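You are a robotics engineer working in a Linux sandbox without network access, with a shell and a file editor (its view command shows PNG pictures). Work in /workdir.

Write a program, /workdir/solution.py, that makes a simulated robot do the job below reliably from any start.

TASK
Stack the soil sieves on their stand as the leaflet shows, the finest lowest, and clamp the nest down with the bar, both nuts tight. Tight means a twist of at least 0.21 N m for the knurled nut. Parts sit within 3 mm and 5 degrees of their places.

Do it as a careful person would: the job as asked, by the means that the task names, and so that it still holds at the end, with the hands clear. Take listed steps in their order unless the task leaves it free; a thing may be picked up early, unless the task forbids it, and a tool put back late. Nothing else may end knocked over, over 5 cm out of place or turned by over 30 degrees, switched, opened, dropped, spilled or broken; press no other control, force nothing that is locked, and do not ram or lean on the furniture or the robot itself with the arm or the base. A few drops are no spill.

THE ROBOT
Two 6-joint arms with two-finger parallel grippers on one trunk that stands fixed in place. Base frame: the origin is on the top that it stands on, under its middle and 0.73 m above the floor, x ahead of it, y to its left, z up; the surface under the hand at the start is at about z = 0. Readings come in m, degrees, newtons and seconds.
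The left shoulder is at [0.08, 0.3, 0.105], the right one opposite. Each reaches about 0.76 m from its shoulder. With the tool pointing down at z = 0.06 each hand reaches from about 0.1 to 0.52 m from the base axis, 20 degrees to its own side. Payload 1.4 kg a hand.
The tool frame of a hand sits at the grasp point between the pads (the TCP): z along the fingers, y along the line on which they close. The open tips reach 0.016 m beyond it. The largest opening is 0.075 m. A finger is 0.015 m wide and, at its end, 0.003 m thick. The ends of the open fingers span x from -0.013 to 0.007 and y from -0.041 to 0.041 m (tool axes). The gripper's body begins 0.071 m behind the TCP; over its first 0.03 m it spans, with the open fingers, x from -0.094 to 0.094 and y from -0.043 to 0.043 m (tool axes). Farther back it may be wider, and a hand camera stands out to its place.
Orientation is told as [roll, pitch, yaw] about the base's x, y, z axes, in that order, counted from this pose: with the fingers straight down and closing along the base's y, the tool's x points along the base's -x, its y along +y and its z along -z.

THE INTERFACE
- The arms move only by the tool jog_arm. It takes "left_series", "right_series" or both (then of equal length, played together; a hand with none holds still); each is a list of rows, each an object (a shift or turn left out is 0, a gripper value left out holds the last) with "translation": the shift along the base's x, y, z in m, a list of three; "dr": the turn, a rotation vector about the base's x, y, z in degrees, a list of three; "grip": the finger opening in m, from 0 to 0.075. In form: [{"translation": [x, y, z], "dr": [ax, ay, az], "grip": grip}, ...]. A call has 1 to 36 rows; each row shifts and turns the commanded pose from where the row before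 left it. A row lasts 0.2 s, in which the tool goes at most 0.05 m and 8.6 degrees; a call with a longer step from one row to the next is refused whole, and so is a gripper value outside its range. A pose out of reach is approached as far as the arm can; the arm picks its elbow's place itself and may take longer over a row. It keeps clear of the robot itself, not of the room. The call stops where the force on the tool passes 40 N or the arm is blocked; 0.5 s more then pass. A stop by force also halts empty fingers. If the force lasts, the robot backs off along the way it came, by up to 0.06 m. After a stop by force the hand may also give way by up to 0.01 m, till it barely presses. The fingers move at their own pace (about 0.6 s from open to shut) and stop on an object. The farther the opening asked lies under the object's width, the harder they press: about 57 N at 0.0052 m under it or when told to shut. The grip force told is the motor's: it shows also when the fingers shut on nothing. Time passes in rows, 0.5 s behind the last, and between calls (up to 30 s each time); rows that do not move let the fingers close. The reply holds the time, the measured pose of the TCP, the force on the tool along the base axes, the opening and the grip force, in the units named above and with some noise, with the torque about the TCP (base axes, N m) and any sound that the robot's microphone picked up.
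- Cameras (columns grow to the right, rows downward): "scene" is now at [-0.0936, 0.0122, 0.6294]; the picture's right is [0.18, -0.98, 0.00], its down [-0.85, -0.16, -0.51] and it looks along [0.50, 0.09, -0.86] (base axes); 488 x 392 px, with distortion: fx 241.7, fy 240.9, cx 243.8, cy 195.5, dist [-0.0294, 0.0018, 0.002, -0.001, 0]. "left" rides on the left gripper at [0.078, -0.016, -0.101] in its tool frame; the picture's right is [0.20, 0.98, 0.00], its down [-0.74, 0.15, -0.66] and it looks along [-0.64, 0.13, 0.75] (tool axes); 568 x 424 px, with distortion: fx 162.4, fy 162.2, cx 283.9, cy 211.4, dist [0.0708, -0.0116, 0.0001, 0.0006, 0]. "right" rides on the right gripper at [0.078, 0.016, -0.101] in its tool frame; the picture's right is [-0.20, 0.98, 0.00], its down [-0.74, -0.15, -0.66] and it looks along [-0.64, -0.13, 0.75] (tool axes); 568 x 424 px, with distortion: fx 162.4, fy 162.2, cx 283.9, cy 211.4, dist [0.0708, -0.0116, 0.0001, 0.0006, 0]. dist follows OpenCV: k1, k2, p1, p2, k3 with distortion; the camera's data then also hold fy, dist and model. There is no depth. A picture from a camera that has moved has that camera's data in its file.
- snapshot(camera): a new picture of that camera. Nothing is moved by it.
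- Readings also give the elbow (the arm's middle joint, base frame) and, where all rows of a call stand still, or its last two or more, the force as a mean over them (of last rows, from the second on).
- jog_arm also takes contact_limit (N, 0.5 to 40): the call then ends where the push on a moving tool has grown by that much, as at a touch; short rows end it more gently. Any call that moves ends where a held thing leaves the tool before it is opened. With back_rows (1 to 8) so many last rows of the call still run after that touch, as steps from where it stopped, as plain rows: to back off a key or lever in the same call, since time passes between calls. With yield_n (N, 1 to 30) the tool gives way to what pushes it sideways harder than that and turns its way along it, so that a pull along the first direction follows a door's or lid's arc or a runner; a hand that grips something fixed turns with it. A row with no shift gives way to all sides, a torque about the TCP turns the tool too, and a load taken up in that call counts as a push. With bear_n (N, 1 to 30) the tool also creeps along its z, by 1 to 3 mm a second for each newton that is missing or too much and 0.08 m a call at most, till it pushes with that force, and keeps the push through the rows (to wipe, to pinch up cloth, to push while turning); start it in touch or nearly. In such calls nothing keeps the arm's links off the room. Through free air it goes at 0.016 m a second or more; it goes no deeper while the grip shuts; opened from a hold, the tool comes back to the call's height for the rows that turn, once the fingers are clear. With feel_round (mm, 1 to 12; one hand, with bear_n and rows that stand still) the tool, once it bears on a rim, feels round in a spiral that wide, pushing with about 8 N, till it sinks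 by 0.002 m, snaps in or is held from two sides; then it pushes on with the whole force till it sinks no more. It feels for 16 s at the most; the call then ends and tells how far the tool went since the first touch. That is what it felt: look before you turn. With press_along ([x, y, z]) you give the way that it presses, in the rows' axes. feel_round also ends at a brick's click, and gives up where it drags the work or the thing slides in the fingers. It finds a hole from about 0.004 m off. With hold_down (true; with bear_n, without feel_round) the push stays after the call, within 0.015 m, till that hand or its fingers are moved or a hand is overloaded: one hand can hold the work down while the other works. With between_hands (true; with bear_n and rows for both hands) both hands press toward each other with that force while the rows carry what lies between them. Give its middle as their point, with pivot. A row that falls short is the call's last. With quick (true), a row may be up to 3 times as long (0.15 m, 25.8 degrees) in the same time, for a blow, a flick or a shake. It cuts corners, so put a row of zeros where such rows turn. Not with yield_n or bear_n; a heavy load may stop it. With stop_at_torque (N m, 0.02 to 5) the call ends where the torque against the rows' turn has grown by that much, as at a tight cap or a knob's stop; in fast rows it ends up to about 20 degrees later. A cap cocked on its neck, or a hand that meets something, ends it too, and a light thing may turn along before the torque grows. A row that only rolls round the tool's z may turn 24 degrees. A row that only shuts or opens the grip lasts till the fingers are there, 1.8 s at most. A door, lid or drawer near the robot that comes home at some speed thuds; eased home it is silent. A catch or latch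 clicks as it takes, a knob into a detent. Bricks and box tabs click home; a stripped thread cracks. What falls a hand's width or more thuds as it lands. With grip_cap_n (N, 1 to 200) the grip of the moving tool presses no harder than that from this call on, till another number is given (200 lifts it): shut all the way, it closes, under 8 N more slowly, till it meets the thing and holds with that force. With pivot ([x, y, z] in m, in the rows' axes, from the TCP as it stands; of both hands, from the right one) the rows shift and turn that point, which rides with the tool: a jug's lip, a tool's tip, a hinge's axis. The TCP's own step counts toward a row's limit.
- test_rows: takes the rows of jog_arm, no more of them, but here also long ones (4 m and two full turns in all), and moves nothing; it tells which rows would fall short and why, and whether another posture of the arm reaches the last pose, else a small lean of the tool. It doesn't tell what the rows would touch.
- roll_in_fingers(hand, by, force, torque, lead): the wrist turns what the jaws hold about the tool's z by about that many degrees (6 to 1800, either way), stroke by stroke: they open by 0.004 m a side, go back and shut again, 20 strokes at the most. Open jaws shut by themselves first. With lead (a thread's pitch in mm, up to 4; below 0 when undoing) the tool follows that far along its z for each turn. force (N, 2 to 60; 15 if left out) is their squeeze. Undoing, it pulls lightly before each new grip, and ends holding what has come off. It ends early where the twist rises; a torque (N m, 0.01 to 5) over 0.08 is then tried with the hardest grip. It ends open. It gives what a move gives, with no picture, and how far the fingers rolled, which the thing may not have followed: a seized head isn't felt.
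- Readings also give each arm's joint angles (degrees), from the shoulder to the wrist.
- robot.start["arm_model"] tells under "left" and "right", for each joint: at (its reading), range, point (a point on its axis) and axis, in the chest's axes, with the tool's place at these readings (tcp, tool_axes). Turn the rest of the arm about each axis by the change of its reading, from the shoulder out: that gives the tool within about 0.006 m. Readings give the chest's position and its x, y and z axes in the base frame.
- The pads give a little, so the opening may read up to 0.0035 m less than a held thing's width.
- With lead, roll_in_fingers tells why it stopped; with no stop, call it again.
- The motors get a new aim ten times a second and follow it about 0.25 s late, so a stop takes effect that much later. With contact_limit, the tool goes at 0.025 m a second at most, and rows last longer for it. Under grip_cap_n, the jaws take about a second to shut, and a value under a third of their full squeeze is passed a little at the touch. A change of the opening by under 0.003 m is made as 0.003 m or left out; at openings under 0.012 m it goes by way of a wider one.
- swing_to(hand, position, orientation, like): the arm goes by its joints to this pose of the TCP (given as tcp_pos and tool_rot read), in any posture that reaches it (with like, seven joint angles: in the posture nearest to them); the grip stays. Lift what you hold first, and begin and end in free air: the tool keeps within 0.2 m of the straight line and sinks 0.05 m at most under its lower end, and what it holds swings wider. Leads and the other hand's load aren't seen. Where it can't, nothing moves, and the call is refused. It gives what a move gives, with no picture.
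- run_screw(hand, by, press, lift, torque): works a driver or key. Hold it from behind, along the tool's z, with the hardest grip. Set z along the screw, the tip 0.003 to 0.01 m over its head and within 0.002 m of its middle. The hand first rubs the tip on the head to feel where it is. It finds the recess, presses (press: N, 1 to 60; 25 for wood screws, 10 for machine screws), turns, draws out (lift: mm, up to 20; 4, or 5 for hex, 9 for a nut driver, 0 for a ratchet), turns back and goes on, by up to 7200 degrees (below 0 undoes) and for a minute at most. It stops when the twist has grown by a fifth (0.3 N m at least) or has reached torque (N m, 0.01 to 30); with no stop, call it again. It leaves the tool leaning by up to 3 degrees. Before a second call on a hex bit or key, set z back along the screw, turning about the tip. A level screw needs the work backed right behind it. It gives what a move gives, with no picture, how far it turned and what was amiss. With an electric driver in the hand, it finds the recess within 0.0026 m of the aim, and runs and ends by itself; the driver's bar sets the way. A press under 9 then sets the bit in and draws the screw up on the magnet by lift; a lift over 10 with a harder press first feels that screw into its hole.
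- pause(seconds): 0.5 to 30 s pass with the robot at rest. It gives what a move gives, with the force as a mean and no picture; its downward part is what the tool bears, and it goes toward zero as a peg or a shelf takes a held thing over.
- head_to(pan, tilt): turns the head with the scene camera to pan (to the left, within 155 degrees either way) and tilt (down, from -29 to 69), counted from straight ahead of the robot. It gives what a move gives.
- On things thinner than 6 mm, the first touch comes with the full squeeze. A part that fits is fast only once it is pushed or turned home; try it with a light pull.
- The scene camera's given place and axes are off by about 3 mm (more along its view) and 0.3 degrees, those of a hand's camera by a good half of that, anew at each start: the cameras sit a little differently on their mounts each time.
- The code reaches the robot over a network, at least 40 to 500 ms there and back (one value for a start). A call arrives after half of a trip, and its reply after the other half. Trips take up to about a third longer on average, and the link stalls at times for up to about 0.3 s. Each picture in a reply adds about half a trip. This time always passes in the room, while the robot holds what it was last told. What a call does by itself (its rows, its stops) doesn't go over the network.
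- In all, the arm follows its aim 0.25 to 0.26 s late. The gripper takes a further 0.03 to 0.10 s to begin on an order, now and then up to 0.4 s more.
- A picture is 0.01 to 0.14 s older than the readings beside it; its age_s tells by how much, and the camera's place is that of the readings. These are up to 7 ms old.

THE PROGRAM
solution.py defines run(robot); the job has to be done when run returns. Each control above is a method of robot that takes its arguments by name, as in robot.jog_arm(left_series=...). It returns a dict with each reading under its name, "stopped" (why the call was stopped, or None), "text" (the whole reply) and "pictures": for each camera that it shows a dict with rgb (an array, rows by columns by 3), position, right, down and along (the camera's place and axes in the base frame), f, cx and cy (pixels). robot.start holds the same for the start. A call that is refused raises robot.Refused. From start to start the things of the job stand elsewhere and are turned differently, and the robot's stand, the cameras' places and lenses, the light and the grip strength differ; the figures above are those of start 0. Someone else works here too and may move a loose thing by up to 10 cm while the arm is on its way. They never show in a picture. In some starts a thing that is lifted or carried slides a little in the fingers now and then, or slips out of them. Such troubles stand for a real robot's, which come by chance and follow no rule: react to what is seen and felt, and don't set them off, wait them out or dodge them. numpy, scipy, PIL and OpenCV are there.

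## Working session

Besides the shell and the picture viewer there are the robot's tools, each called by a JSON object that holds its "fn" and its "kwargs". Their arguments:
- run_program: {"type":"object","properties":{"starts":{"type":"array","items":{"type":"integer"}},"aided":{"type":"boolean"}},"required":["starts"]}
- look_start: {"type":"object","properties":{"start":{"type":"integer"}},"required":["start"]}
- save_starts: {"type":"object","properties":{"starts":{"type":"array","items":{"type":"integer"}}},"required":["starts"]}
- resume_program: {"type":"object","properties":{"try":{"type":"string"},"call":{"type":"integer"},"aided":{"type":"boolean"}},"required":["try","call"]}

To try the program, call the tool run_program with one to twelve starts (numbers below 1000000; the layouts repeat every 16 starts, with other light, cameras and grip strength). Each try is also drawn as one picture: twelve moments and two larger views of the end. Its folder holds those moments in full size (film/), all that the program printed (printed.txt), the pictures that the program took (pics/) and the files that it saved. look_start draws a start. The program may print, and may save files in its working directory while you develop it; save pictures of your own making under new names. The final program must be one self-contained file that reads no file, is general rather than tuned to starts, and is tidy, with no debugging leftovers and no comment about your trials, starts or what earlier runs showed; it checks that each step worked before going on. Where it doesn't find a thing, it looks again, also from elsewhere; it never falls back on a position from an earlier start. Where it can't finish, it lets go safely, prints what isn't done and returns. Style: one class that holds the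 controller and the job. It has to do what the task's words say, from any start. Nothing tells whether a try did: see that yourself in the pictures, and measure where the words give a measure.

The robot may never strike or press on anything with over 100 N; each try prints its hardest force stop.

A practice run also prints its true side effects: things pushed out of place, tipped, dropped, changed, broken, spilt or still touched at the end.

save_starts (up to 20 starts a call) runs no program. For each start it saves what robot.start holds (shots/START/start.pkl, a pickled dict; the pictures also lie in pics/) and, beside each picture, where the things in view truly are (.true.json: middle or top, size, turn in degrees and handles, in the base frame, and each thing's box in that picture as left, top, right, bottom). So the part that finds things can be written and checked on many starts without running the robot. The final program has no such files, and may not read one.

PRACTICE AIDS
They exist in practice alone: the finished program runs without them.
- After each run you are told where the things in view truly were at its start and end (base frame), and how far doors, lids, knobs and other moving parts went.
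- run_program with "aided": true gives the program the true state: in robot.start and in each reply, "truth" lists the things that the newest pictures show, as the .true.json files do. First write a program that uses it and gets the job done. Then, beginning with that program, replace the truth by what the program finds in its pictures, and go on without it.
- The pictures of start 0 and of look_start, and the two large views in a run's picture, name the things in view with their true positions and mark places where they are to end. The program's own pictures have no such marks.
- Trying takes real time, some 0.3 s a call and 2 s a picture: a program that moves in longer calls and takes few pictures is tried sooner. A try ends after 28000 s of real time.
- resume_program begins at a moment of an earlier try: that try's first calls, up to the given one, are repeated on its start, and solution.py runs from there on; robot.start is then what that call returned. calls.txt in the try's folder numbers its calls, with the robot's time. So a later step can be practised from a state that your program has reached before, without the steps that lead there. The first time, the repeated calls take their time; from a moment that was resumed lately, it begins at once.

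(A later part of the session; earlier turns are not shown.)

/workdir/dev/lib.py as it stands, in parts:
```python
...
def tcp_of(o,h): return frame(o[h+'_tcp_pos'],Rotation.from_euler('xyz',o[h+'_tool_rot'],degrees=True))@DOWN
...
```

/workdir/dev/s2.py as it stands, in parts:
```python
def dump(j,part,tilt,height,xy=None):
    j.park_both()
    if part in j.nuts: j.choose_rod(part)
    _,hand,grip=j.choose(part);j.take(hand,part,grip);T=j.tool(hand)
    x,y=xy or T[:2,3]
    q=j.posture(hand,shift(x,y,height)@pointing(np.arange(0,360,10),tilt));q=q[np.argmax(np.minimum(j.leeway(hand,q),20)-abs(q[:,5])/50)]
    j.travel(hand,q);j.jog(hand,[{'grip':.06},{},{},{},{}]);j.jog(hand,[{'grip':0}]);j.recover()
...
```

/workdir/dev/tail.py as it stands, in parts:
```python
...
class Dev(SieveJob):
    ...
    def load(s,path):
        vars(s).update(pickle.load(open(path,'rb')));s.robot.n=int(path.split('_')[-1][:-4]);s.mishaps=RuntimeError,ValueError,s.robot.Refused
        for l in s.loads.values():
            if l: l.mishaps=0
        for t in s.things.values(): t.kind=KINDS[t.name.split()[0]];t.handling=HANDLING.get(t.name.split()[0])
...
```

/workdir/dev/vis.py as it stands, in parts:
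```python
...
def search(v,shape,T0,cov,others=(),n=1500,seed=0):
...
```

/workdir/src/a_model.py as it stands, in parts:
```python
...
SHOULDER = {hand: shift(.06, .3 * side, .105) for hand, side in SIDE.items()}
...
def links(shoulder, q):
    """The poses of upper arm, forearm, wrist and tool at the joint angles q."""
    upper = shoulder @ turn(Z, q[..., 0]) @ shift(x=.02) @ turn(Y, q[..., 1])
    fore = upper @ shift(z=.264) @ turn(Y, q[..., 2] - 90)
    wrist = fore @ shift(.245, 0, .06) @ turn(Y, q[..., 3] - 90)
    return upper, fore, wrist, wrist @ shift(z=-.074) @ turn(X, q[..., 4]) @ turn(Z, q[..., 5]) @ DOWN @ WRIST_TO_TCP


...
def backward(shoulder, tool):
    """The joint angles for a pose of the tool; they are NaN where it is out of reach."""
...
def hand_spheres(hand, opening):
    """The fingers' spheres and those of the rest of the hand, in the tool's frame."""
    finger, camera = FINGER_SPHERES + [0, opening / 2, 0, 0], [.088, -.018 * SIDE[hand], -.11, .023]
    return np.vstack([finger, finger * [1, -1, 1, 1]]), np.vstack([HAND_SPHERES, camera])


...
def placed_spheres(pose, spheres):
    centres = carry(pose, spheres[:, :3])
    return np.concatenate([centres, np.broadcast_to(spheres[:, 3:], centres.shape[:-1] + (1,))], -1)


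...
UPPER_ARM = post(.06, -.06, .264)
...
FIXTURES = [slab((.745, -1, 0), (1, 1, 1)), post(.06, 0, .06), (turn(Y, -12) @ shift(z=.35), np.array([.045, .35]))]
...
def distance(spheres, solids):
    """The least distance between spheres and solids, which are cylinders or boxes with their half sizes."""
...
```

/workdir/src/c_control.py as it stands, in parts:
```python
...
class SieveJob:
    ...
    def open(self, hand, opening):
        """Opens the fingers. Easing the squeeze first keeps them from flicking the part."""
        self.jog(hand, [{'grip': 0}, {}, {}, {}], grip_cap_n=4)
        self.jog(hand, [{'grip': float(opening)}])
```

```bash
cd /workdir; grep -l "meet the robot" runs/*/out.txt runs/*/printed.txt 2>/dev/null | tr '\n' ' '; grep -h "meet the robot" runs/03[2-9]*/out.txt runs/03[2-9]*/printed.txt | cut -c1-260 | sed 's/^ *//' | head -12; cat > dev/t2.py <<'EOF'
exec(open('/workdir/dev/lib.py').read())
rows=[]
for f in sorted(glob.glob('/workdir/runs/03[2-9]_start*/log.pkl')):
    D=pickle.load(open(f,'rb'))
    for i,(name,k,o) in enumerate(D['log']):
        if name!='jog_arm': continue
        h='left' if 'left_series' in k else 'right'
        T=tcp_of(o,h);q=backward(SHOULDER[h],T)
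        rows.append((f[14:26],i,h,q,o[h+'_gripper_width'],o['stopped'] or ''))
pickle.dump(rows,open('/tmp/selfrows.pkl','wb'));print(len(rows))
EOF
OMP_NUM_THREADS=1 timeout 550 python3 dev/t2.py
```

```text
runs/035_start51/out.txt runs/035_start55/out.txt runs/037_start13/out.txt runs/038_start52/out.txt runs/036_start93/printed.txt #243 jog_ l 16 t504.6 [0.1173, 0.1811, 0.0981] F [1.0, -1.5, 1.1] T [0.02, -0.02, 0.05] w 0.0261 0.1  [('left hand out of reach, approached as far as the arm can', "row 15 (row 15: the arm would meet the robot's body; short by 0.014 m and 3.0 degrees)")] 
Could not fit the yellow yet: the left arm was stopped: row 15 (row 15: the arm would meet the robot's body; short by 0.014 m and 3.0 degrees).
#160 jog_ l 13 t380.7 [0.1919, 0.2939, 0.102] F [-0.6, 0.4, 1.4] T [0.02, -0.02, 0.06] w 0.0 46.6  [('left hand out of reach, approached as far as the arm can', "row 12 (row 12: the arm would meet the robot's body; short by 0.011 m and 2.0 degrees)")] 
Could not fit the blue yet: the left arm was stopped: row 12 (row 12: the arm would meet the robot's body; short by 0.011 m and 2.0 degrees).
#186 jog_ l 12 t435.1 [0.1901, 0.2789, 0.1122] F [0.1, -0.5, 0.5] T [0.05, 0.0, 0.03] w 0.0 46.2  [('left hand out of reach, approached as far as the arm can', "row 11 (row 11: the arm would meet the robot's body; short by 0.007 m and 1.0 degrees)")] 
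Could not fit the blue yet: the left arm was stopped: row 11 (row 11: the arm would meet the robot's body; short by 0.007 m and 1.0 degrees).
#434 jog_ l 11 t1068.0 [0.1899, 0.3462, 0.0882] F [0.6, 1.3, 2.2] T [-0.03, -0.03, -0.05] w 0.0 45.5  [('left hand out of reach, approached as far as the arm can', "row 6 (row 6: the arm would meet the robot's body; short by 0.002 m and 3.0 degrees)")] 
Could not fit the blue yet: the left arm was stopped: row 6 (row 6: the arm would meet the robot's body; short by 0.002 m and 3.0 degrees).
#445 jog_ l 18 t1086.5 [0.209, 0.3081, 0.0788] F [-1.0, -1.7, -0.2] T [0.05, 0.01, 0.01] w 0.0 46.1  [('left hand out of reach, approached as far as the arm can', "row 3 (row 3: the arm would meet the robot's body; short by 0.003 m and 6.0 degrees)")] 
Could not fit the blue yet: the left arm was stopped: row 3 (row 3: the arm would meet the robot's body; short by 0.003 m and 6.0 degrees).
{'stopped': None, 'text': "left hand would fall short: row 35 (row 35: the arm would meet the robot's body; short by 0.012 m and 3.0 degrees; no clear posture reaches the last pose from here; it does with the tool turned by [-15.0, -1.0, -2.0] degrees about th
{'stopped': None, 'text': "left hand would fall short: row 23, 24, 25, 26, 27, 28, 29, 30, 31, 32, 33 (row 23: the arm would meet the robot's body; short by 0.014 m and 3.0 degrees; no clear posture reaches the last pose from here)", 'left hand would fall shor
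19979
```

```bash
cd /workdir; cat > dev/t2.py <<'EOF'
exec(open('/workdir/dev/lib.py').read())
rows=pickle.load(open('/tmp/selfrows.pkl','rb'))
out=[]
for f,i,h,q,w,st in rows:
    if np.isnan(q).any(): continue
    upper,_,_,tool=links(SHOULDER[h],q);fi,b=hand_spheres(h,w);S=placed_spheres(inv(upper)@tool,np.vstack([fi,b]))
    d=distance(S[:,None],[UPPER_ARM]);k=d.argmin()
    out.append((d.min(),f,i,h[0],k-len(fi),S[k],q))
out.sort(key=lambda r:r[0])
seen=set()
for r in out[:400]:
    if r[1] in seen: continue
    seen.add(r[1]);print('%.3f'%r[0],r[1:5],r[5].round(3),r[6].round(0))
EOF
OMP_NUM_THREADS=1 timeout 550 python3 dev/t2.py | head -30; for f in $(grep -l "meet the robot" runs/03[58]*/out.txt); do echo $f; grep -h "meet the robot" $f | grep jog_ | cut -c1-60; done; cat runs/036_start93/printed.txt | cut -c1-200; ls dev/s5.py; cat dev/s5.py
```

```text
-0.032 ('035_start51/', 243, 'l', np.int64(43)) [ 0.05  -0.008  0.073  0.023] [-61. -30. 132.  70.  -5.  -6.]
-0.032 ('035_start55/', 186, 'l', np.int64(43)) [ 0.051 -0.009  0.075  0.023] [ -1. -37. 132.  70.  -9.  -8.]
-0.024 ('032_start69/', 69, 'l', np.int64(43)) [ 0.059  0.002 -0.041  0.023] [ 39. -21. 146.  32.  -3. -10.]
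-0.024 ('032_start70/', 68, 'l', np.int64(43)) [ 0.047 -0.027 -0.059  0.023] [ -2. -29. 151.  27.   6.   7.]
-0.023 ('033_start85/', 218, 'r', np.int64(43)) [ 0.038  0.046 -0.057  0.023] [-38. -40. 152.  32. -12. -18.]
-0.021 ('033_start80/', 87, 'r', np.int64(43)) [ 0.049  0.038 -0.05   0.023] [ -0. -30. 149.  32.  -8. -13.]
-0.021 ('033_start78/', 243, 'r', np.int64(42)) [ 0.024  0.049 -0.039  0.015] [-39. -49. 157.  46. -18. -41.]
-0.019 ('032_start71/', 167, 'l', np.int64(43)) [ 0.063 -0.012 -0.05   0.023] [ 21. -25. 147.  28.  -0.  -3.]
-0.019 ('035_start54/', 106, 'r', np.int64(43)) [ 0.038  0.052 -0.054  0.023] [ -0. -36. 151.  36. -17. -25.]
-0.018 ('032_start73/', 152, 'r', np.int64(43)) [ 0.033  0.055 -0.042  0.023] [ 43. -34. 151.  38. -10. -22.]
-0.018 ('032_start64/', 171, 'l', np.int64(30)) [ 0.046  0.012 -0.055  0.013] [-66. -47. 154.  53.  19.  55.]
-0.018 ('033_start87/', 182, 'l', np.int64(43)) [ 0.064 -0.013 -0.051  0.023] [ 21. -25. 147.  28.   0.  -2.]
-0.018 ('033_start86/', 83, 'r', np.int64(43)) [ 0.038  0.053 -0.054  0.023] [ -1. -36. 151.  37. -17. -25.]
-0.017 ('035_start50/', 89, 'l', np.int64(43)) [ 0.061 -0.025 -0.048  0.023] [ 28. -25. 147.  29.  -1.   3.]
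-0.017 ('033_start82/', 65, 'l', np.int64(43)) [ 0.061 -0.026 -0.048  0.023] [ 28. -25. 147.  29.  -1.   3.]
-0.016 ('033_start83/', 61, 'l', np.int64(43)) [ 0.057  0.035 -0.049  0.023] [ 20. -25. 147.  36. -19. -33.]
-0.016 ('033_start76/', 187, 'l', np.int64(43)) [ 0.05  -0.044 -0.05   0.023] [-12. -29. 149.  33.  10.  17.]
-0.016 ('032_start66/', 64, 'l', np.int64(43)) [ 0.047  0.048 -0.049  0.023] [ 52. -30. 148.  40. -22. -42.]
-0.016 ('032_start67/', 61, 'l', np.int64(43)) [ 0.058  0.035 -0.049  0.023] [ 20. -25. 147.  36. -19. -33.]
-0.016 ('035_start56/', 244, 'l', np.int64(43)) [ 0.043 -0.052 -0.051  0.023] [-34. -33. 151.  33.   9.  20.]
-0.016 ('032_start74/', 97, 'r', np.int64(43)) [ 0.035  0.058 -0.05   0.023] [-47. -36. 152.  36. -11. -24.]
-0.015 ('033_start77/', 91, 'r', np.int64(43)) [ 0.054  0.041 -0.048  0.023] [  5. -27. 149.  31.  -3. -11.]
-0.015 ('033_start79/', 155, 'r', np.int64(42)) [ 0.048  0.037 -0.037  0.015] [ 37. -40. 152.  42. -16. -31.]
-0.014 ('035_start52/', 139, 'r', np.int64(43)) [ 0.034  0.06  -0.044  0.023] [-30. -33. 151.  40. -13. -26.]
-0.014 ('035_start57/', 86, 'l', np.int64(43)) [ 0.051  0.047 -0.048  0.023] [ 12. -30. 149.  35. -12. -34.]
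-0.014 ('032_start75/', 141, 'r', np.int64(43)) [ 0.035  0.06  -0.043  0.023] [ 61. -33. 151.  41. -14. -27.]
-0.014 ('035_start61/', 146, 'r', np.int64(43)) [ 0.055  0.042 -0.048  0.023] [  5. -27. 149.  31.  -3. -12.]
-0.013 ('032_start72/', 89, 'r', np.int64(43)) [ 0.049 -0.049 -0.044  0.023] [-43. -28. 148.  41.  20.  41.]
-0.013 ('035_start58/', 108, 'r', np.int64(43)) [ 0.039  0.059 -0.048  0.023] [-46. -36. 151.  37. -12. -25.]
-0.011 ('033_start81/', 170, 'r', np.int64(43)) [ 0.047  0.054 -0.05   0.023] [ 21. -31. 150.  36. -14. -24.]
runs/035_start51/out.txt
  #243 jog_ l 16 t504.6 [0.1173, 0.1811, 0.0981] F [1.0, -1.
runs/035_start55/out.txt
  #160 jog_ l 13 t380.7 [0.1919, 0.2939, 0.102] F [-0.6, 0.4
  #186 jog_ l 12 t435.1 [0.1901, 0.2789, 0.1122] F [0.1, -0.
  #434 jog_ l 11 t1068.0 [0.1899, 0.3462, 0.0882] F [0.6, 1.
  #445 jog_ l 18 t1086.5 [0.209, 0.3081, 0.0788] F [-1.0, -1
runs/038_start52/out.txt
  #670 jog_ r 23 t1384.5 [0.1254, -0.2214, 0.0695] F [7.2, -
  #676 jog_ r 22 t1400.4 [0.1263, -0.2198, 0.069] F [3.0, -0
  #683 jog_ r 2 t1416.2 [0.1229, -0.2211, 0.0683] F [6.7, -1
  #689 jog_ r 2 t1431.1 [0.1187, -0.2189, 0.075] F [12.9, -1
  #695 jog_ r 22 t1447.6 [0.1219, -0.2234, 0.068] F [4.7, -1
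  #704 jog_ r 2 t1467.0 [0.1223, -0.2218, 0.068] F [4.8, -1.
Could not fit the red yet: the fingers did not close cleanly on the red.
Could not put on nut 1 yet: the right arm was stopped: stopped in row 10 (right hand): the held thing left the tool; the commanded pose is now the measured one.
Could not put on nut 1 yet: the right arm was stopped: stopped in row 20 (right hand): the arm was blocked (arm near the robot's body); the commanded pose is now the measured one.
Could not put on nut 1 yet: the right arm was stopped: row 21 (row 21: the arm would meet the robot's body; short by 0.009 m and 0.0 degrees).
Could not put on nut 1 yet: the right arm was stopped: row 19 (row 19: the arm would meet the robot's body; short by 0.009 m and 2.0 degrees).
Could not put on nut 1 yet: the right arm was stopped: row 19 (row 19: the arm would meet the robot's body; short by 0.009 m and 3.0 degrees).
Could not put on nut 1 yet: the right arm was stopped: row 20 (row 20: the arm would meet the robot's body; short by 0.011 m and 1.0 degrees).
Could not put on nut 1 yet: the right arm was stopped: row 20 (row 20: the arm would meet the robot's body; short by 0.01 m and 3.0 degrees).
Could not put on nut 1 yet: the right arm was stopped: row 19 (row 19: the arm would meet the robot's body; short by 0.01 m and 3.0 degrees).
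Could not put on nut 1 yet: the right arm was stopped: row 19 (row 19: the arm would meet the robot's body; short by 0.011 m and 3.0 degrees).
Could not put on nut 1 yet: the right arm was stopped: row 19 (row 19: the arm would meet the robot's body; short by 0.007 m and 2.0 degrees).
Not done: put on nut 1, run down nut 1, put on nut 2, run down nut 2, tighten nut 1, tighten nut 2
dev/s5.py
def script(j,p):
    j.__init__(p);j.park_both();rng=np.random.default_rng(1);res=[]
    for hand in SIDE:
        q0=backward(SHOULDER[hand],j.reading(hand));n=0
        while n<260:
            q=rng.uniform(LOWEST+5,HIGHEST-5);q[0]=rng.uniform(-110,110);T=forward(SHOULDER[hand],q)
            r=norm(T[:2,3]-SHOULDER[hand][:2,3]);rm=norm(T[:2,3])
            if not(.02<T[2,3]<.3 and (r<.22 or rm<.18) and T[2,2]<-.2 and T[0,3]>0 and leeway(q)>3): continue
            path=np.linspace(q0,q,36);P=forward(SHOULDER[hand],path)
            rows=[{'translation':s[:3].tolist(),'dr':np.degrees(s[3:]).tolist()} for s in map(gap,P[1:],P)]
            try: o=p.r.test_rows(**{hand+'_series':rows})
            except Exception as e: print(e);n+=1;continue
            n+=1;res.append((hand,path,{k:v for k,v in o.items() if k!='pictures'}))
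            if n<6: print(o)
    pickle.dump(res,open('self.pkl','wb'))
```

```bash
cd /workdir; cat > dev/t2.py <<'EOF'
exec(open('/workdir/dev/lib.py').read())
import re
res=pickle.load(open('/workdir/runs/037_start13/self.pkl','rb'))
bad=[];good=[]
for h,path,o in res:
    m=re.search(r"row (\d+): the arm would meet the robot's body; short by ([\d.]+) m",o['text'])
    if m: bad.append((h,path[min(int(m[1]),35)],float(m[2])));good+=[(h,q) for q in path[max(int(m[1])-4,0):int(m[1])-1]]
    elif 'fall short' not in o['text']: good+=[(h,q) for q in path[-4:]]
rows=pickle.load(open('/tmp/selfrows.pkl','rb'))
def geo(h,q,w=.05):
    upper,_,_,tool=links(SHOULDER[h],q);fi,b=hand_spheres(h,w);S=placed_spheres(inv(upper)@tool,np.vstack([fi,b]))
    d=distance(S[:,None],[UPPER_ARM]);k=d.argmin()
    W=placed_spheres(tool,np.vstack([fi,b]));dw=distance(W[:,None],FIXTURES[1:])
    return d.min(),k-len(fi),S[k],dw.min(),dw.argmin()-len(fi)
print('BAD')
for r in sorted([(*geo(h,q),sh,h,q) for h,q,sh in bad],key=lambda r:-min(r[0],r[3]))[:22]: print('%.3f'%r[0],r[1],r[2].round(3),'fix %.3f'%r[3],r[4],r[5],r[6][0],r[7].round(0))
print(len(bad),'GOOD')
for r in sorted([(*geo(h,q),h,q) for h,q in good],key=lambda r:r[0])[:14]: print('%.3f'%r[0],r[1],r[2].round(3),'fix %.3f'%r[3],r[4],r[5][0],r[6].round(0))
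print('52')
for f,i,h,q,w,st in rows:
    if (f.startswith('038_start52') and i in(670,676,683,689)) or 'body' in st: r=geo(h,q,w);print(f,i,'%.3f'%r[0],r[1],r[2].round(3),'fix %.3f'%r[3],r[4],q.round(0),st[30:80])
EOF
OMP_NUM_THREADS=1 timeout 550 python3 dev/t2.py
```

```text
BAD
0.039 -29 [ 0.097 -0.053 -0.002  0.011] fix 0.035 -28 0.008 l [-42.   4. 131.  74. -13.  65.]
0.027 -12 [ 0.08  -0.056 -0.015  0.011] fix 0.026 -17 0.016 r [-40.  15. 135.  76. -44. -88.]
0.024 -11 [ 0.086  0.014 -0.067  0.004] fix 0.035 -11 0.013 l [ 96.  -6. 131.  77.  -9. -94.]
0.022 -23 [ 0.087 -0.03  -0.018  0.01 ] fix 0.021 -28 0.012 r [ -2.  33. 134.  77. -17.  58.]
0.162 43 [ 0.234 -0.072  0.146  0.023] fix 0.018 38 0.007 r [103.  28.  98.  27. -56.  28.]
0.009 -29 [ 0.06  -0.052 -0.033  0.011] fix 0.014 -28 0.008 l [ -5.  10. 142.  66. -28.  30.]
0.060 43 [0.111 0.09  0.141 0.023] fix 0.008 38 0.004 l [-90.  26. 124.  70.  44. -40.]
0.005 -29 [ 0.041 -0.064 -0.016  0.011] fix 0.029 -29 0.014 r [-13.  -8. 144.  71. -32.  37.]
0.005 -12 [ 0.07   0.029 -0.056  0.011] fix 0.028 -11 0.012 l [ 82. -25. 142.  60.   4. -60.]
0.005 -13 [ 0.068  0.032 -0.028  0.01 ] fix 0.036 -11 0.012 r [ 38. -12. 136.  71.  13. -38.]
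0.005 35 [ 0.058 -0.036 -0.076  0.013] fix 0.036 -11 0.015 l [-46. -33. 156.  50. -47.  83.]
0.005 -5 [ 0.063  0.042 -0.056  0.011] fix 0.021 -5 0.005 l [ -3.  12. 147.  66.  33. -50.]
0.005 -18 [ 0.064 -0.016 -0.074  0.011] fix 0.043 -18 0.004 l [ 81. -25. 149.  60. -31.  73.]
0.003 -29 [ 0.049  0.056 -0.06   0.011] fix 0.043 30 0.004 r [ 45. -32. 148.  65.  45.  95.]
0.003 43 [ 0.065 -0.056  0.072  0.023] fix 0.003 -28 0.019 r [-74.  10. 131.  68.  -6.  30.]
0.002 36 [ 0.088 -0.022 -0.076  0.032] fix 0.051 -29 0.003 r [ 99. -53. 163.  37. -21.  71.]
0.036 10 [ 0.099  0.046 -0.055  0.013] fix 0.002 -2 0.01 l [ 28.  13. 149.  55.  51. -59.]
0.002 43 [0.055 0.065 0.102 0.023] fix 0.031 -11 0.003 l [  7.  16. 135.  73.  29. -27.]
0.029 11 [ 0.082  0.059 -0.073  0.013] fix 0.001 5 0.014 l [ 34.   5. 156.  42.  61. -89.]
-0.001 36 [ 0.086 -0.027 -0.069  0.032] fix 0.033 -28 0.011 l [-82. -60. 162.  41. -26. -81.]
-0.001 43 [0.058 0.058 0.067 0.023] fix 0.013 -11 0.015 l [ 65.  -0. 134.  68.   6. -31.]
-0.001 -22 [ 0.062 -0.032 -0.049  0.011] fix 0.033 -28 0.009 r [-20. -11. 145.  68. -25.  60.]
220 GOOD
-0.034 37 [ 0.058  0.016 -0.051  0.034] fix -0.001 42 l [ 52. -78. 169.  40.  33.  33.]
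-0.032 43 [ 0.047  0.02  -0.031  0.023] fix 0.010 43 r [ -1. -47. 147.  35.  31.  12.]
-0.032 37 [ 0.061 -0.009 -0.052  0.034] fix 0.024 37 r [ 42. -65. 168.  41. -19.  74.]
-0.030 37 [ 0.062 -0.014 -0.049  0.034] fix 0.031 37 r [ 69. -78. 168.  42. -29.  63.]
-0.029 43 [ 0.052 -0.014 -0.053  0.023] fix 0.030 43 r [ 65. -71. 149.  30. -39.  -4.]
-0.029 43 [ 0.041 -0.035  0.068  0.023] fix 0.059 43 l [ 75. -44. 138.  66. -37.  -7.]
-0.029 43 [0.053 0.013 0.093 0.023] fix 0.056 -15 l [-43. -17. 129.  75.  13.  -8.]
-0.028 42 [-0.004 -0.019 -0.047  0.015] fix 0.002 42 l [ 48. -74. 161.  41.  30.  30.]
-0.028 42 [ 0.039 -0.023 -0.047  0.015] fix 0.020 42 l [-67. -50. 151.  62.  49.  65.]
-0.027 43 [0.045 0.032 0.034 0.023] fix 0.038 43 r [-18. -44. 137.  62. -15. -13.]
-0.027 43 [0.055 0.011 0.072 0.023] fix 0.073 43 l [ 15. -36. 131.  70.  26.  -1.]
-0.027 43 [ 0.055 -0.011  0.094  0.023] fix 0.072 -34 l [ 88.  -7. 128.  77. -35. -19.]
-0.027 37 [ 0.066 -0.007 -0.06   0.034] fix 0.037 37 r [ 69. -76. 169.  32. -14. -88.]
-0.027 43 [ 0.042 -0.015 -0.056  0.023] fix 0.024 43 r [ 67. -72. 151.  29. -40.  -4.]
52
038_start52/ 665 -0.002 -13 [ 0.06   0.03  -0.008  0.01 ] fix 0.025 -15 [  6.  -1. 134.  79.  18. -23.] : the arm was blocked (arm near the robot's body);
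038_start52/ 670 -0.008 -13 [ 0.052  0.033 -0.011  0.01 ] fix 0.019 -14 [  6.   1. 136.  78.  19. -24.] 
038_start52/ 676 -0.006 -13 [ 0.054  0.032 -0.011  0.01 ] fix 0.021 -14 [  8.   1. 136.  78.  19. -25.] 
038_start52/ 683 -0.007 -14 [ 0.052  0.032 -0.017  0.008] fix 0.019 -16 [ 11.   3. 135.  78.  17. -23.] 
038_start52/ 689 -0.009 -13 [ 0.053  0.03  -0.004  0.01 ] fix 0.018 -15 [ 11.   1. 135.  80.  18. -24.] 
```

```bash
cd /workdir; cat dev/seg.sh; awk '/^DROP nut 1/{f=1} f' runs/039_start104/out.txt | grep -v "^  route\|sight \(leaflet\|packet\)" | cut -c1-200 | sed -n 1,70p
```

```text
#!/bin/bash
# seg.sh run start a b [grep -v pattern]
python3 - "$@" <<'PY'
import sys,re
r,s,a,b=sys.argv[1:5];n=0;k=0;skip=sys.argv[5] if len(sys.argv)>5 else '^$'
for l in open('/workdir/runs/%03d_start%s/out.txt'%(int(r),s)):
    m=re.match(r'  [#@](\d+) ',l);n=int(m[1]) if m else n
    if int(a)<=n<=int(b) and not re.search('^   ALL|route|'+skip,l):
        print(l.rstrip().replace(', ',',').replace(' jog_','').replace('0.','.')[:150]);k+=1
        if k>=45: print('...');break
PY
DROP nut 1 row 17 of 23
  #258 jog_ r 20 t456.4 [0.363, -0.0353, 0.2075] F [-0.1, -0.2, -2.4] T [0.0, -0.07, -0.05] w 0.0421 0.1   
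   dropped near [ 0.3659 -0.0316  0.2083]
  #259 jog_ r 1 t457.6 [0.3625, -0.0341, 0.208] F [0.6, 0.0, 0.0] T [0.01, 0.0, 0.02] w 0.0 38.6   
Could not put on nut 1 yet: the right arm was stopped: the held thing left the tool.
   ALL [('sieve ', [0.264, 0.003, 0.096], 0), ('sieve ', [0.264, 0.002, 0.033], 0), ('blue s', [0.265, 0.003, 0.059], 0), ('green ', [0.265, 0.002, 0.087], 0), ('yellow', [0.266, 0.003, 0.115], 0), ('
== MARK failed 260 real 849 [([0.264, 0.003, 0.096], 0)]
  @261 s sight stand True sc 0.77 ev 392 su 1.0 d [-0.2 -0.   0.2  0.  -0.4  0.1] [0.2689, 0.0023, 0.0, 167.7514]
  #262 jog_ r 18 t463.0 [0.2816, -0.2995, 0.4475] F [0.4, 1.8, 3.2] T [-0.02, 0.11, -0.02] w 0.0 38.3   
  @263 s sight stand True sc 0.76 ev 390 su 1.1 d [-0.2 -0.1  0.2  0.  -0.3  0.2] [0.2689, 0.0023, 0.0, 167.7572]
  #265 jog_ r 17 t468.9 [0.1257, -0.101, 0.0828] F [1.8, 0.9, 1.7] T [-0.01, 0.06, 0.03] w 0.0 38.4   
  seek @266 nut 1 False ['0.08', '0.16', '0.17', '0.12', '0.17', '0.20', '0.18', '0.19', '0.13', '0.16', '0.16', '0.13', '0.12', '0.24', '0.16', '0.20', '0.13', '0.17', '0.19', '0.17']
  #267 jog_ r 16 t477.7 [0.2866, -0.2997, 0.4478] F [0.6, 1.2, -2.2] T [0.04, -0.08, -0.06] w 0.0 38.4   
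  #268 jog_ l 12 t481.1 [0.2936, -0.0217, 0.2918] F [-2.8, 3.0, -4.5] T [-0.04, -0.04, 0.0] w 0.064 0.2   
  @269 l sight stand True sc 0.79 ev 135 su 5.7 d [-1.9 -1.4  0.9 -0.2  0.1 -0.7] [0.2689, 0.0023, 0.0, 167.7585]
  @269 l sight nut 1 True sc 0.50 ev 43 su 5.0 d [30.9  6.3 -4.5  2.6  0.3 -2.9] [-0.0761, -0.0313, 0.1867, 0.0, 2.6567, -3.0157]
  #270 jog_ l 12 t485.1 [0.2877, 0.2993, 0.4595] F [-1.0, 2.3, 2.4] T [-0.04, 0.08, -0.03] w 0.064 0.1   
   SEAT nut 1 [  1.9 -31.3  -0.3] 4.0
CHOOSE nut 1 -1 3.69 left ('tilt 44', array([-0.005 ,  0.    ,  0.0195])) 1.6s
  #271 jog_ l 17 t489.9 [0.3515, 0.0194, 0.2563] F [-4.7, 2.0, -3.5] T [0.04, -0.05, 0.04] w 0.0511 0.0   
  #272 jog_ l 2 t490.9 [0.349, 0.0183, 0.2545] F [3.3, -0.6, 1.6] T [0.02, -0.01, -0.01] w 0.0511 0.1   
  @273 l sight stand True sc 0.70 ev 313 su 6.4 d [-1.4 -1.1  0.2  0.9 -0.5 -0. ] [0.2689, 0.0023, 0.0, 167.7407]
  @273 l sight nut 1 False sc 0.10 ev 55 su 1.9 d [-7.6  3.5 -1.6 -0.2 -0.2 -1. ] [-0.0761, -0.0314, 0.1868, 0.0, 2.6678, -2.9892]
Could not put on nut 1 yet: the nut 1 was not where it had been.
   ALL [('sieve ', [0.264, 0.003, 0.096], 0), ('sieve ', [0.264, 0.002, 0.033], 0), ('blue s', [0.265, 0.003, 0.059], 0), ('green ', [0.265, 0.002, 0.087], 0), ('yellow', [0.266, 0.003, 0.115], 0), ('
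== MARK failed 274 real 898 [([0.264, 0.003, 0.096], 0)]
  @275 s sight stand True sc 0.77 ev 392 su 1.0 d [-0.2 -0.1  0.1  0.1 -0.4  0.1] [0.2689, 0.0023, 0.0, 167.7482]
  #276 jog_ l 16 t496.6 [0.2895, 0.2965, 0.4615] F [-0.3, -0.8, 2.5] T [-0.03, 0.07, 0.0] w 0.0511 0.1   
  @277 s sight stand True sc 0.76 ev 392 su 0.8 d [-0.2 -0.1  0.2  0.  -0.3  0.1] [0.2689, 0.0022, 0.0, 167.754]
  #279 jog_ r 16 t502.0 [0.198, -0.2819, 0.0976] F [1.0, -0.1, 1.7] T [0.03, -0.02, 0.01] w 0.0 38.2   
  seek @280 nut 1 False ['0.04', '0.04', '0.03', '0.07', '0.10', '0.07', '0.05', '0.03', '0.08', '0.02', '0.09', '0.03', '0.13', '0.06', '0.14', '0.47', '0.14', '0.03', '0.40', '0.00']
  #281 jog_ r 16 t510.0 [0.2832, -0.3, 0.4423] F [-0.4, 0.0, -2.0] T [0.03, 0.03, 0.0] w 0.0 38.4   
  #282 jog_ r 29 t518.4 [0.2145, 0.2203, 0.0573] F [0.8, -0.4, 2.0] T [-0.06, 0.02, -0.07] w 0.0 38.2   
  seek @283 nut 1 False ['0.35', '0.31', '0.25', '0.40', '0.33', '0.17', '0.40', '0.38', '0.29', '0.28', '0.41', '0.22', '0.35', '0.41', '0.34', '0.36', '0.39', '0.39', '0.26', '0.35']
  #284 jog_ r 22 t529.6 [0.1366, -0.0691, 0.0619] F [1.2, 2.5, 0.8] T [0.0, 0.0, -0.03] w 0.0 38.7   
  seek @285 nut 1 False ['0.17', '0.17', '0.21', '0.29', '0.18', '0.20', '0.20', '0.31', '0.21', '0.09', '0.18', '0.16', '0.29', '0.18', '0.12', '0.13', '0.18', '0.11', '0.14', '0.15']
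  #286 jog_ r 24 t539.7 [0.2836, -0.2994, 0.4462] F [0.0, -1.2, -3.6] T [-0.03, -0.02, 0.01] w 0.0 38.7   
  #287 jog_ l 11 t542.9 [0.3321, 0.0438, 0.2665] F [-1.4, 1.7, -1.6] T [-0.05, 0.01, -0.03] w 0.0511 0.0   
  @288 l sight stand True sc 0.62 ev 294 su 1.6 d [-0.4 -0.5  0.6  0.3  0.3 -0. ] [0.2689, 0.0022, 0.0, 167.7559]
  @288 l sight nut 1 True sc 0.65 ev 45 su 5.1 d [ 31.7  -1.5  -0.6  -3.1  -4.6 -15.8] [-0.0935, -0.0274, 0.1921, 0.0, 15.7846, -5.5971]
  #289 jog_ l 12 t546.9 [0.2901, 0.3008, 0.4617] F [-0.9, -0.5, -1.5] T [0.04, 0.0, 0.05] w 0.0511 0.0   
   SEAT nut 1 [-15.5 -27.4   5.1] 16.7
CHOOSE nut 1 -1 3.58 right ('tilt 48', array([-0.005 ,  0.    ,  0.0195])) 0.1s
  #290 jog_ r 14 t550.7 [0.3629, 0.0039, 0.2489] F [-2.4, -2.7, -2.2] T [0.06, -0.03, -0.04] w 0.0499 0.1   
  @291 r sight stand True sc 0.64 ev 106 su 6.5 d [-3.4 -1.3 -1.8  0.5  0.1 -0.3] [0.2689, 0.0022, 0.0, 167.7403]
  @291 r sight nut 1 False sc 0.18 ev 58 su 3.4 d [ 3.2 -1.1 -1.   1.8 -0.2  3.1] [-0.0935, -0.0274, 0.1921, 0.0, 15.7848, -5.5972]
Could not put on nut 1 yet: the nut 1 was not where it had been.
   ALL [('sieve ', [0.264, 0.003, 0.096], 0), ('sieve ', [0.264, 0.002, 0.033], 0), ('blue s', [0.265, 0.003, 0.059], 0), ('green ', [0.265, 0.002, 0.087], 0), ('yellow', [0.266, 0.003, 0.115], 0), ('
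== MARK failed 292 real 1009 [([0.264, 0.003, 0.096], 0)]
  @293 s sight stand True sc 0.77 ev 390 su 0.9 d [-0.2 -0.   0.2  0.  -0.3  0.1] [0.2689, 0.0022, 0.0, 167.7461]
  #294 jog_ r 13 t555.5 [0.2837, -0.3003, 0.4444] F [0.4, -1.0, 3.4] T [-0.01, 0.01, 0.0] w 0.0499 0.0   
  @295 s sight stand True sc 0.76 ev 390 su 0.9 d [-0.3 -0.   0.3  0.  -0.3  0.1] [0.2689, 0.0022, 0.0, 167.7512]
  #297 jog_ r 18 t561.7 [0.1145, -0.0871, 0.071] F [0.7, 1.9, 1.3] T [-0.04, -0.02, 0.06] w 0.0499 0.2   
  seek @298 nut 1 False ['0.14', '0.15', '0.25', '0.26', '0.11', '0.12', '0.12', '0.12', '0.10', '0.15', '0.21', '0.16', '0.12', '0.26', '0.19', '0.16', '0.18', '0.17', '0.14', '0.29']
  #299 jog_ r 16 t570.1 [0.2842, -0.2994, 0.4451] F [0.9, -0.3, 0.1] T [0.02, -0.05, -0.03] w 0.0499 0.0   
  #300 jog_ l 12 t573.4 [0.2888, 0.0277, 0.276] F [-1.4, 3.0, -3.3] T [0.01, 0.01, -0.02] w 0.0511 0.1   
  @301 l sight stand True sc 0.75 ev 165 su 1.0 d [ 0.1 -0.7  0.5 -0.1  0.1 -0.2] [0.2689, 0.0022, 0.0, 167.7532]
  @301 l sight nut 1 True sc 0.50 ev 41 su 3.7 d [11.6  8.2 17.8 10.7 14.7 20. ] [-0.0857, -0.0197, 0.1879, 0.0, -13.8428, -23.4933]
  #302 jog_ l 12 t577.5 [0.287, 0.3018, 0.4603] F [0.3, -2.4, 1.7] T [-0.03, 0.06, 0.05] w 0.0511 0.0   
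   SEAT nut 1 [ -7.7 -19.7   0.9] 27.1
CHOOSE nut 1 -1 -1.00 None None 0.1s
Could not put on nut 1 yet: the nut 1 is out of reach.
   ALL [('sieve ', [0.264, 0.003, 0.096], 0), ('sieve ', [0.264, 0.002, 0.033], 0), ('blue s', [0.265, 0.003, 0.059], 0), ('green ', [0.265, 0.002, 0.087], 0), ('yellow', [0.266, 0.003, 0.115], 0), ('
== MARK failed 303 real 1052 [([0.264, 0.003, 0.096], 0)]
  @304 s sight stand True sc 0.77 ev 392 su 0.9 d [-0.2 -0.   0.2  0.  -0.3  0.1] [0.2689, 0.0022, 0.0, 167.7586]
  @305 s sight stand True sc 0.77 ev 390 su 0.6 d [-0.1 -0.   0.2  0.1 -0.3  0.2] [0.2689, 0.0021, 0.0, 167.7618]
  #307 jog_ r 29 t587.8 [0.2138, 0.2169, 0.0512] F [0.4, -0.5, 1.6] T [-0.04, 0.04, -0.05] w 0.0499 0.0   
  seek @308 nut 1 False ['0.24', '0.30', '0.33', '0.35', '0.33', '0.32', '0.29', '0.35', '0.32', '0.35', '0.32', '0.25', '0.29', '0.30', '0.31', '0.34', '0.34', '0.26', '0.33', '0.28']
  #309 jog_ r 26 t599.4 [0.1144, -0.0866, 0.056] F [0.8, 1.0, 1.7] T [-0.04, 0.07, 0.01] w 0.0499 0.0   
  seek @310 nut 1 False ['0.20', '0.23', '0.13', '0.32', '0.29', '0.18', '0.18', '0.20', '0.21', '0.19', '0.20', '0.26', '0.24', '0.13', '0.19', '0.20', '0.28', '0.26', '0.22', '0.27']
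```

```bash
cd /workdir; f(){ awk '/^DROP nut 1/{f++} f>='$2 runs/039_start$1/out.txt | grep "seek.*True\|CHOOSE nut 1\|Could not\|sight nut\|DROP\|ALL" | sed -E "s/^   ALL.*'clamp ', [^)]*\), /   ALL /; s/(seek @[0-9]+ nut . True).*/\1/" | cut -c1-160 | sed -n 1,$3p; }; f 105 1 48; echo; f 108 1 50
```

```text
DROP nut 1 row 13 of 18
Could not put on nut 1 yet: the right arm was stopped: the held thing left the tool.
   ALL ('knurle', [0.511, -0.329, 0.01], 0), ('knurle', [0.492, -0.004, 0.016], 90)]
  @270 l sight nut 1 True sc 0.59 ev 36 su 18.4 d [-18.3  -6.5  39.9 -53.  -19.8  10. ] [0.113, -0.0311, 0.1857, 0.0, -13.0207, -82.796]
CHOOSE nut 1 1 -1.00 None None 0.3s
Could not put on nut 1 yet: the nut 1 is out of reach.
   ALL ('knurle', [0.511, -0.329, 0.01], 0)]
  @279 r sight nut 1 True sc 0.84 ev 16 su 0.4 d [ 1.3  0.9  3.3  0.6 -9.   3.5] [0.5177, -0.3397, 0.0159, 110.587, 0.9852, 91.0836]
  seek @279 nut 1 True
CHOOSE nut 1 -1 -0.44 right ('tilt 60', array([-0.0068,  0.    ,  0.0152])) 0.7s
CHOOSE nut 1 1 -0.44 right ('tilt 60', array([-0.0068,  0.    ,  0.0152])) 0.7s
CHOOSE nut 1 1 -0.44 right ('tilt 60', array([-0.0068,  0.    ,  0.0152])) 1.2s
  @282 r sight nut 1 True sc 0.92 ev 33 su 0.2 d [-1.1 -2.1 -0.6  0.8  1.9  0.3] [0.5149, -0.3252, 0.0, 0.0, -0.8408, 1.5921]
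  seek @282 nut 1 True
  @282 r sight nut 1 True sc 0.91 ev 31 su 0.3 d [ 1.1 -3.9 -0.9  0.5  0.5  0.1] [0.5154, -0.3246, -0.0, 0.0, -0.183, 0.2953]
  seek @282 nut 1 True
Could not put on nut 1 yet: the nut 1 was not where it had been.
   ALL ('knurle', [0.511, -0.329, 0.01], 0)]
CHOOSE nut 1 -1 3.28 right ('tilt 28', array([-0.005 ,  0.    ,  0.0195])) 2.6s
CHOOSE nut 1 1 3.24 right ('tilt 36', array([-0.005 ,  0.    ,  0.0195])) 2.4s
CHOOSE nut 1 -1 3.28 right ('tilt 28', array([-0.005 ,  0.    ,  0.0195])) 2.2s
  @288 r sight nut 1 True sc 0.93 ev 36 su 0.0 d [ 0.1 -0.2  0.6 -0.8  0.3  0.6] [0.5154, -0.3257, -0.0002, 0.0, 0.4991, -0.9354]
  seek @288 nut 1 True
  @288 r sight nut 2 True sc 0.93 ev 47 su 0.3 d [-0.7 -0.1  0.2 -0.  -0.   0. ] [0.5151, -0.3253, 0.0, 0.0]
  @291 r sight nut 1 True sc 0.97 ev 37 su 0.6 d [ 0.2  0.4  0.4  1.  -0.4 -0.8] [0.5152, -0.3252, 0.0, 0.0, -0.0113, -0.0389]
  @293 r sight nut 1 True sc 0.88 ev 52 su 0.2 d [-0.3 -0.3 -0.1 -0.   0.1  0.2] [0.5152, -0.3253, -0.0, 0.0, 0.0852, -0.0859]
DROP nut 1 row 15 of 24
Could not put on nut 1 yet: the right arm was stopped: the held thing left the tool.
   ALL ('knurle', [0.115, -0.299, 0.016], 90)]
  @308 r sight nut 1 True sc 0.71 ev 42 su 0.1 d [-0.   0.  -0.   0.6 -7.2  6.2] [0.1126, -0.2888, 0.0162, 302.5307, -0.6014, 89.3592]
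  seek @308 nut 1 True
CHOOSE nut 1 -1 -1.00 None None 2.1s
CHOOSE nut 1 1 -1.00 None None 1.7s
CHOOSE nut 1 1 -1.00 None None 1.1s
Could not put on nut 1 yet: the nut 1 is out of reach.
   ALL ('knurle', [0.115, -0.298, 0.016], 90), ('knurle', [0.492, -0.004, 0.016], 90)]
  @321 l sight nut 1 False sc 0.42 ev 40 su 9.3 d [ 29.1   5.2  21.1  14.9  -1.5 -27.7] [0.078, 0.0, 0.191, 0.0, 0.0, 0.0]
  @324 r sight nut 1 True sc 0.60 ev 34 su 23.9 d [ 12.5  -8.5  15.2  -0.5  -0.1 -61.4] [0.0565, 0.0086, 0.2115, 0.0, -16.1174, -50.8485]
CHOOSE nut 1 1 3.48 right ('tilt 36', array([-0.005 ,  0.    ,  0.0195])) 1.4s
  @327 r sight nut 1 False sc 0.12 ev 72 su 1.6 d [-2.3  4.9 -0.3  1.4  0.5 -2. ] [0.0564, 0.0084, 0.2114, 0.0, -16.038, -50.9905]
Could not put on nut 1 yet: the nut 1 was not where it had been.
   ALL ('knurle', [0.115, -0.298, 0.016], 90)]
  @334 l sight nut 1 True sc 0.56 ev 21 su 10.3 d [ 36.4  10.7  14.   22.5   0.2 -29.1] [0.1173, -0.0026, 0.1982, 0.0, 14.1033, 35.0388]
CHOOSE nut 1 1 -1.00 None None 0.1s
Could not put on nut 1 yet: the nut 1 is out of reach.
   ALL ('knurle', [0.115, -0.298, 0.016], 90), ('knurle', [0.492, -0.004, 0.016], 90)]
  @344 l sight nut 1 True sc 0.66 ev 40 su 0.5 d [ 5.5  1.2  4.7 10.3  0.5  7.2] [0.0846, -0.0026, 0.1919, 0.0, 12.0013, -3.5712]
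CHOOSE nut 1 1 3.60 right ('tilt 44', array([-0.005 ,  0.    ,  0.0195])) 0.6s

DROP nut 1 row 14 of 18
Could not put on nut 1 yet: the left arm was stopped: the held thing left the tool.
   ALL ('knurle', [0.428, 0.052, 0.031], 38), ('knurle', [0.505, -0.373, 0.01], 0)]
  @265 l sight nut 1 True sc 0.53 ev 41 su 5.0 d [-10.9  15.6  21.3   5.1  -3.9 -12. ] [0.0772, -0.0272, 0.1991, 0.0, -0.3708, 13.5323]
CHOOSE nut 1 1 3.13 left ('tilt 48', array([-0.005 ,  0.    ,  0.0195])) 0.3s
  @269 l sight nut 1 False sc 0.41 ev 60 su 18.5 d [ 12.6  11.9 -15.5  -0.    1.    3.4] [0.0772, -0.0274, 0.1991, 0.0, -0.3502, 13.5329]
Could not put on nut 1 yet: the nut 1 was not where it had been.
   ALL ('knurle', [0.505, -0.373, 0.01], 0)]
  @283 l sight nut 1 False sc 0.44 ev 46 su 8.0 d [ 14.3 -11.2 -26.6  -5.3  -4.4  -9.9] [0.078, 0.0, 0.191, 0.0, 0.0, 0.0]
  @286 r sight nut 1 False sc 0.47 ev 43 su 10.7 d [-40.7  15.6  12.4  -3.6   8.3  26.2] [0.078, 0.0, 0.191, 0.0, 0.0, 0.0]
  @304 r sight nut 1 True sc 0.60 ev 19 su 0.6 d [-2.7 -2.1 -3.  -3.6 -3.3 -1. ] [0.4518, 0.0788, 0.0156, 141.1081, -0.0014, 93.2252]
  seek @304 nut 1 True
  @316 r sight nut 1 True sc 0.98 ev 28 su 0.2 d [ 1.7  0.9  1.1  1.2 -0.3  0.1] [0.5016, -0.3684, 0.0004, 0.0, 1.2566, 0.1823]
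  seek @316 nut 1 True
  @323 l sight nut 1 True sc 0.59 ev 22 su 0.9 d [ 1.1 -1.4 -1.1  4.7 -3.2 -4.5] [0.4279, -0.0251, 0.0156, -1.7513, 0.0102, 95.8285]
  seek @323 nut 1 True
  @345 l sight nut 1 True sc 0.69 ev 32 su 0.1 d [ 0.1 -0.2  0.2 -2.   1.5  2. ] [0.3754, 0.1154, 0.034, 25.4697, -0.1113, 87.3492]
  seek @345 nut 1 True
CHOOSE nut 1 -1 -1.00 None None 0.7s
CHOOSE nut 1 1 -1.00 None None 0.5s
CHOOSE nut 1 1 -1.00 None None 0.5s
Could not put on nut 1 yet: the nut 1 is out of reach.
   ALL ('knurle', [0.428, 0.052, 0.031], 38), ('knurle', [0.505, -0.373, 0.01], 0)]
  @358 l sight nut 1 True sc 0.49 ev 41 su 5.6 d [30.5 -1.  13.8 -0.9 -2.  -7.3] [0.1046, 0.0192, 0.1869, 0.0, -6.6683, 3.6055]
CHOOSE nut 1 1 3.80 left ('tilt 48', array([-0.005 ,  0.    ,  0.0195])) 0.4s
  @361 l sight nut 1 False sc 0.36 ev 60 su 3.2 d [ 5.8  6.3 -2.7  0.9  0.5  3.9] [0.1046, 0.0191, 0.1869, 0.0, -6.6656, 3.6016]
Could not put on nut 1 yet: the nut 1 was not where it had been.
   ALL ('knurle', [0.505, -0.373, 0.01], 0)]
  @368 r sight nut 1 True sc 0.96 ev 29 su 0.6 d [0.  2.9 5.1 0.2 0.  0.2] [0.5024, -0.3684, 0.0006, 0.0, 0.2724, 0.1404]
  seek @368 nut 1 True
CHOOSE nut 1 -1 3.27 right ('tilt 28', array([-0.005 ,  0.    ,  0.0195])) 1.5s
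CHOOSE nut 1 1 3.21 right ('tilt 40', array([-0.005 ,  0.    ,  0.0195])) 1.2s
CHOOSE nut 1 1 3.21 right ('tilt 40', array([-0.005 ,  0.    ,  0.0195])) 1.0s
  @372 r sight nut 1 True sc 0.92 ev 38 su 0.1 d [-0.   0.9  1.3  0.7  0.   0.6] [0.5029, -0.3697, 0.0004, 0.0, 0.5838, 0.7014]
  seek @372 nut 1 True
  @372 r sight nut 2 True sc 0.92 ev 17 su 1.6 d [-2.  -0.3 -0.2  0.  -0.1 -0. ] [0.5046, -0.3688, 0.0, 0.0]
  @374 r sight nut 1 True sc 0.80 ev 57 su 0.2 d [ 0.1 -0.1  0.3 -0.2 -0.1 -0.6] [0.5035, -0.3688, 0.0007, 0.0, 0.1669, 0.5075]
  @376 r sight nut 1 True sc 0.82 ev 47 su 2.8 d [ 1.4 -0.4 -1.1  0.1 -0.1 -0.5] [0.5028, -0.3683, 0.001, 0.0, 0.1151, 0.8112]
DROP nut 1 row 13 of 26
Could not put on nut 1 yet: the right arm was stopped: the held thing left the tool.
   ALL ('knurle', [0.496, 0.119, 0.016], 90)]
  @393 l sight nut 1 True sc 0.48 ev 48 su 4.5 d [  8.2  -9.  -23.7 -25.   -3.   -2.5] [0.0637, 0.0202, 0.1855, 0.0, -18.2053, -18.5453]
CHOOSE nut 1 1 3.46 left ('tilt 48', array([-0.005 ,  0.    ,  0.0195])) 0.2s
  @397 l sight nut 1 True sc 0.50 ev 68 su 10.6 d [ 1.7  3.9 -5.8 13.9 -2.   6.3] [0.0593, 0.0255, 0.1863, 0.0, -5.5943, -11.4164]
  @399 l sight nut 1 False sc 0.36 ev 62 su 1.8 d [ 0.6 -1.2  0.9 -0.5  0.  -0.5] [0.0593, 0.0254, 0.1862, 0.0, -5.6117, -11.4033]
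Could not put on nut 1 yet: the nut 1 was not where it had been.
   ALL ('knurle', [0.496, 0.121, 0.016], 90)]
  @413 l sight nut 1 False sc 0.42 ev 42 su 1.0 d [ -0.7  -6.7 -10.2  -0.4  -3.  -10.6] [0.078, 0.0, 0.191, 0.0, 0.0, 0.0]
  @416 r sight nut 1 True sc 0.50 ev 42 su 4.2 d [ 16.2 -16.2   7.7   5.6  -6.  -17.9] [0.0878, 0.0194, 0.184, 0.0, -15.3523, 12.1041]
CHOOSE nut 1 1 -1.00 None None 0.0s
```

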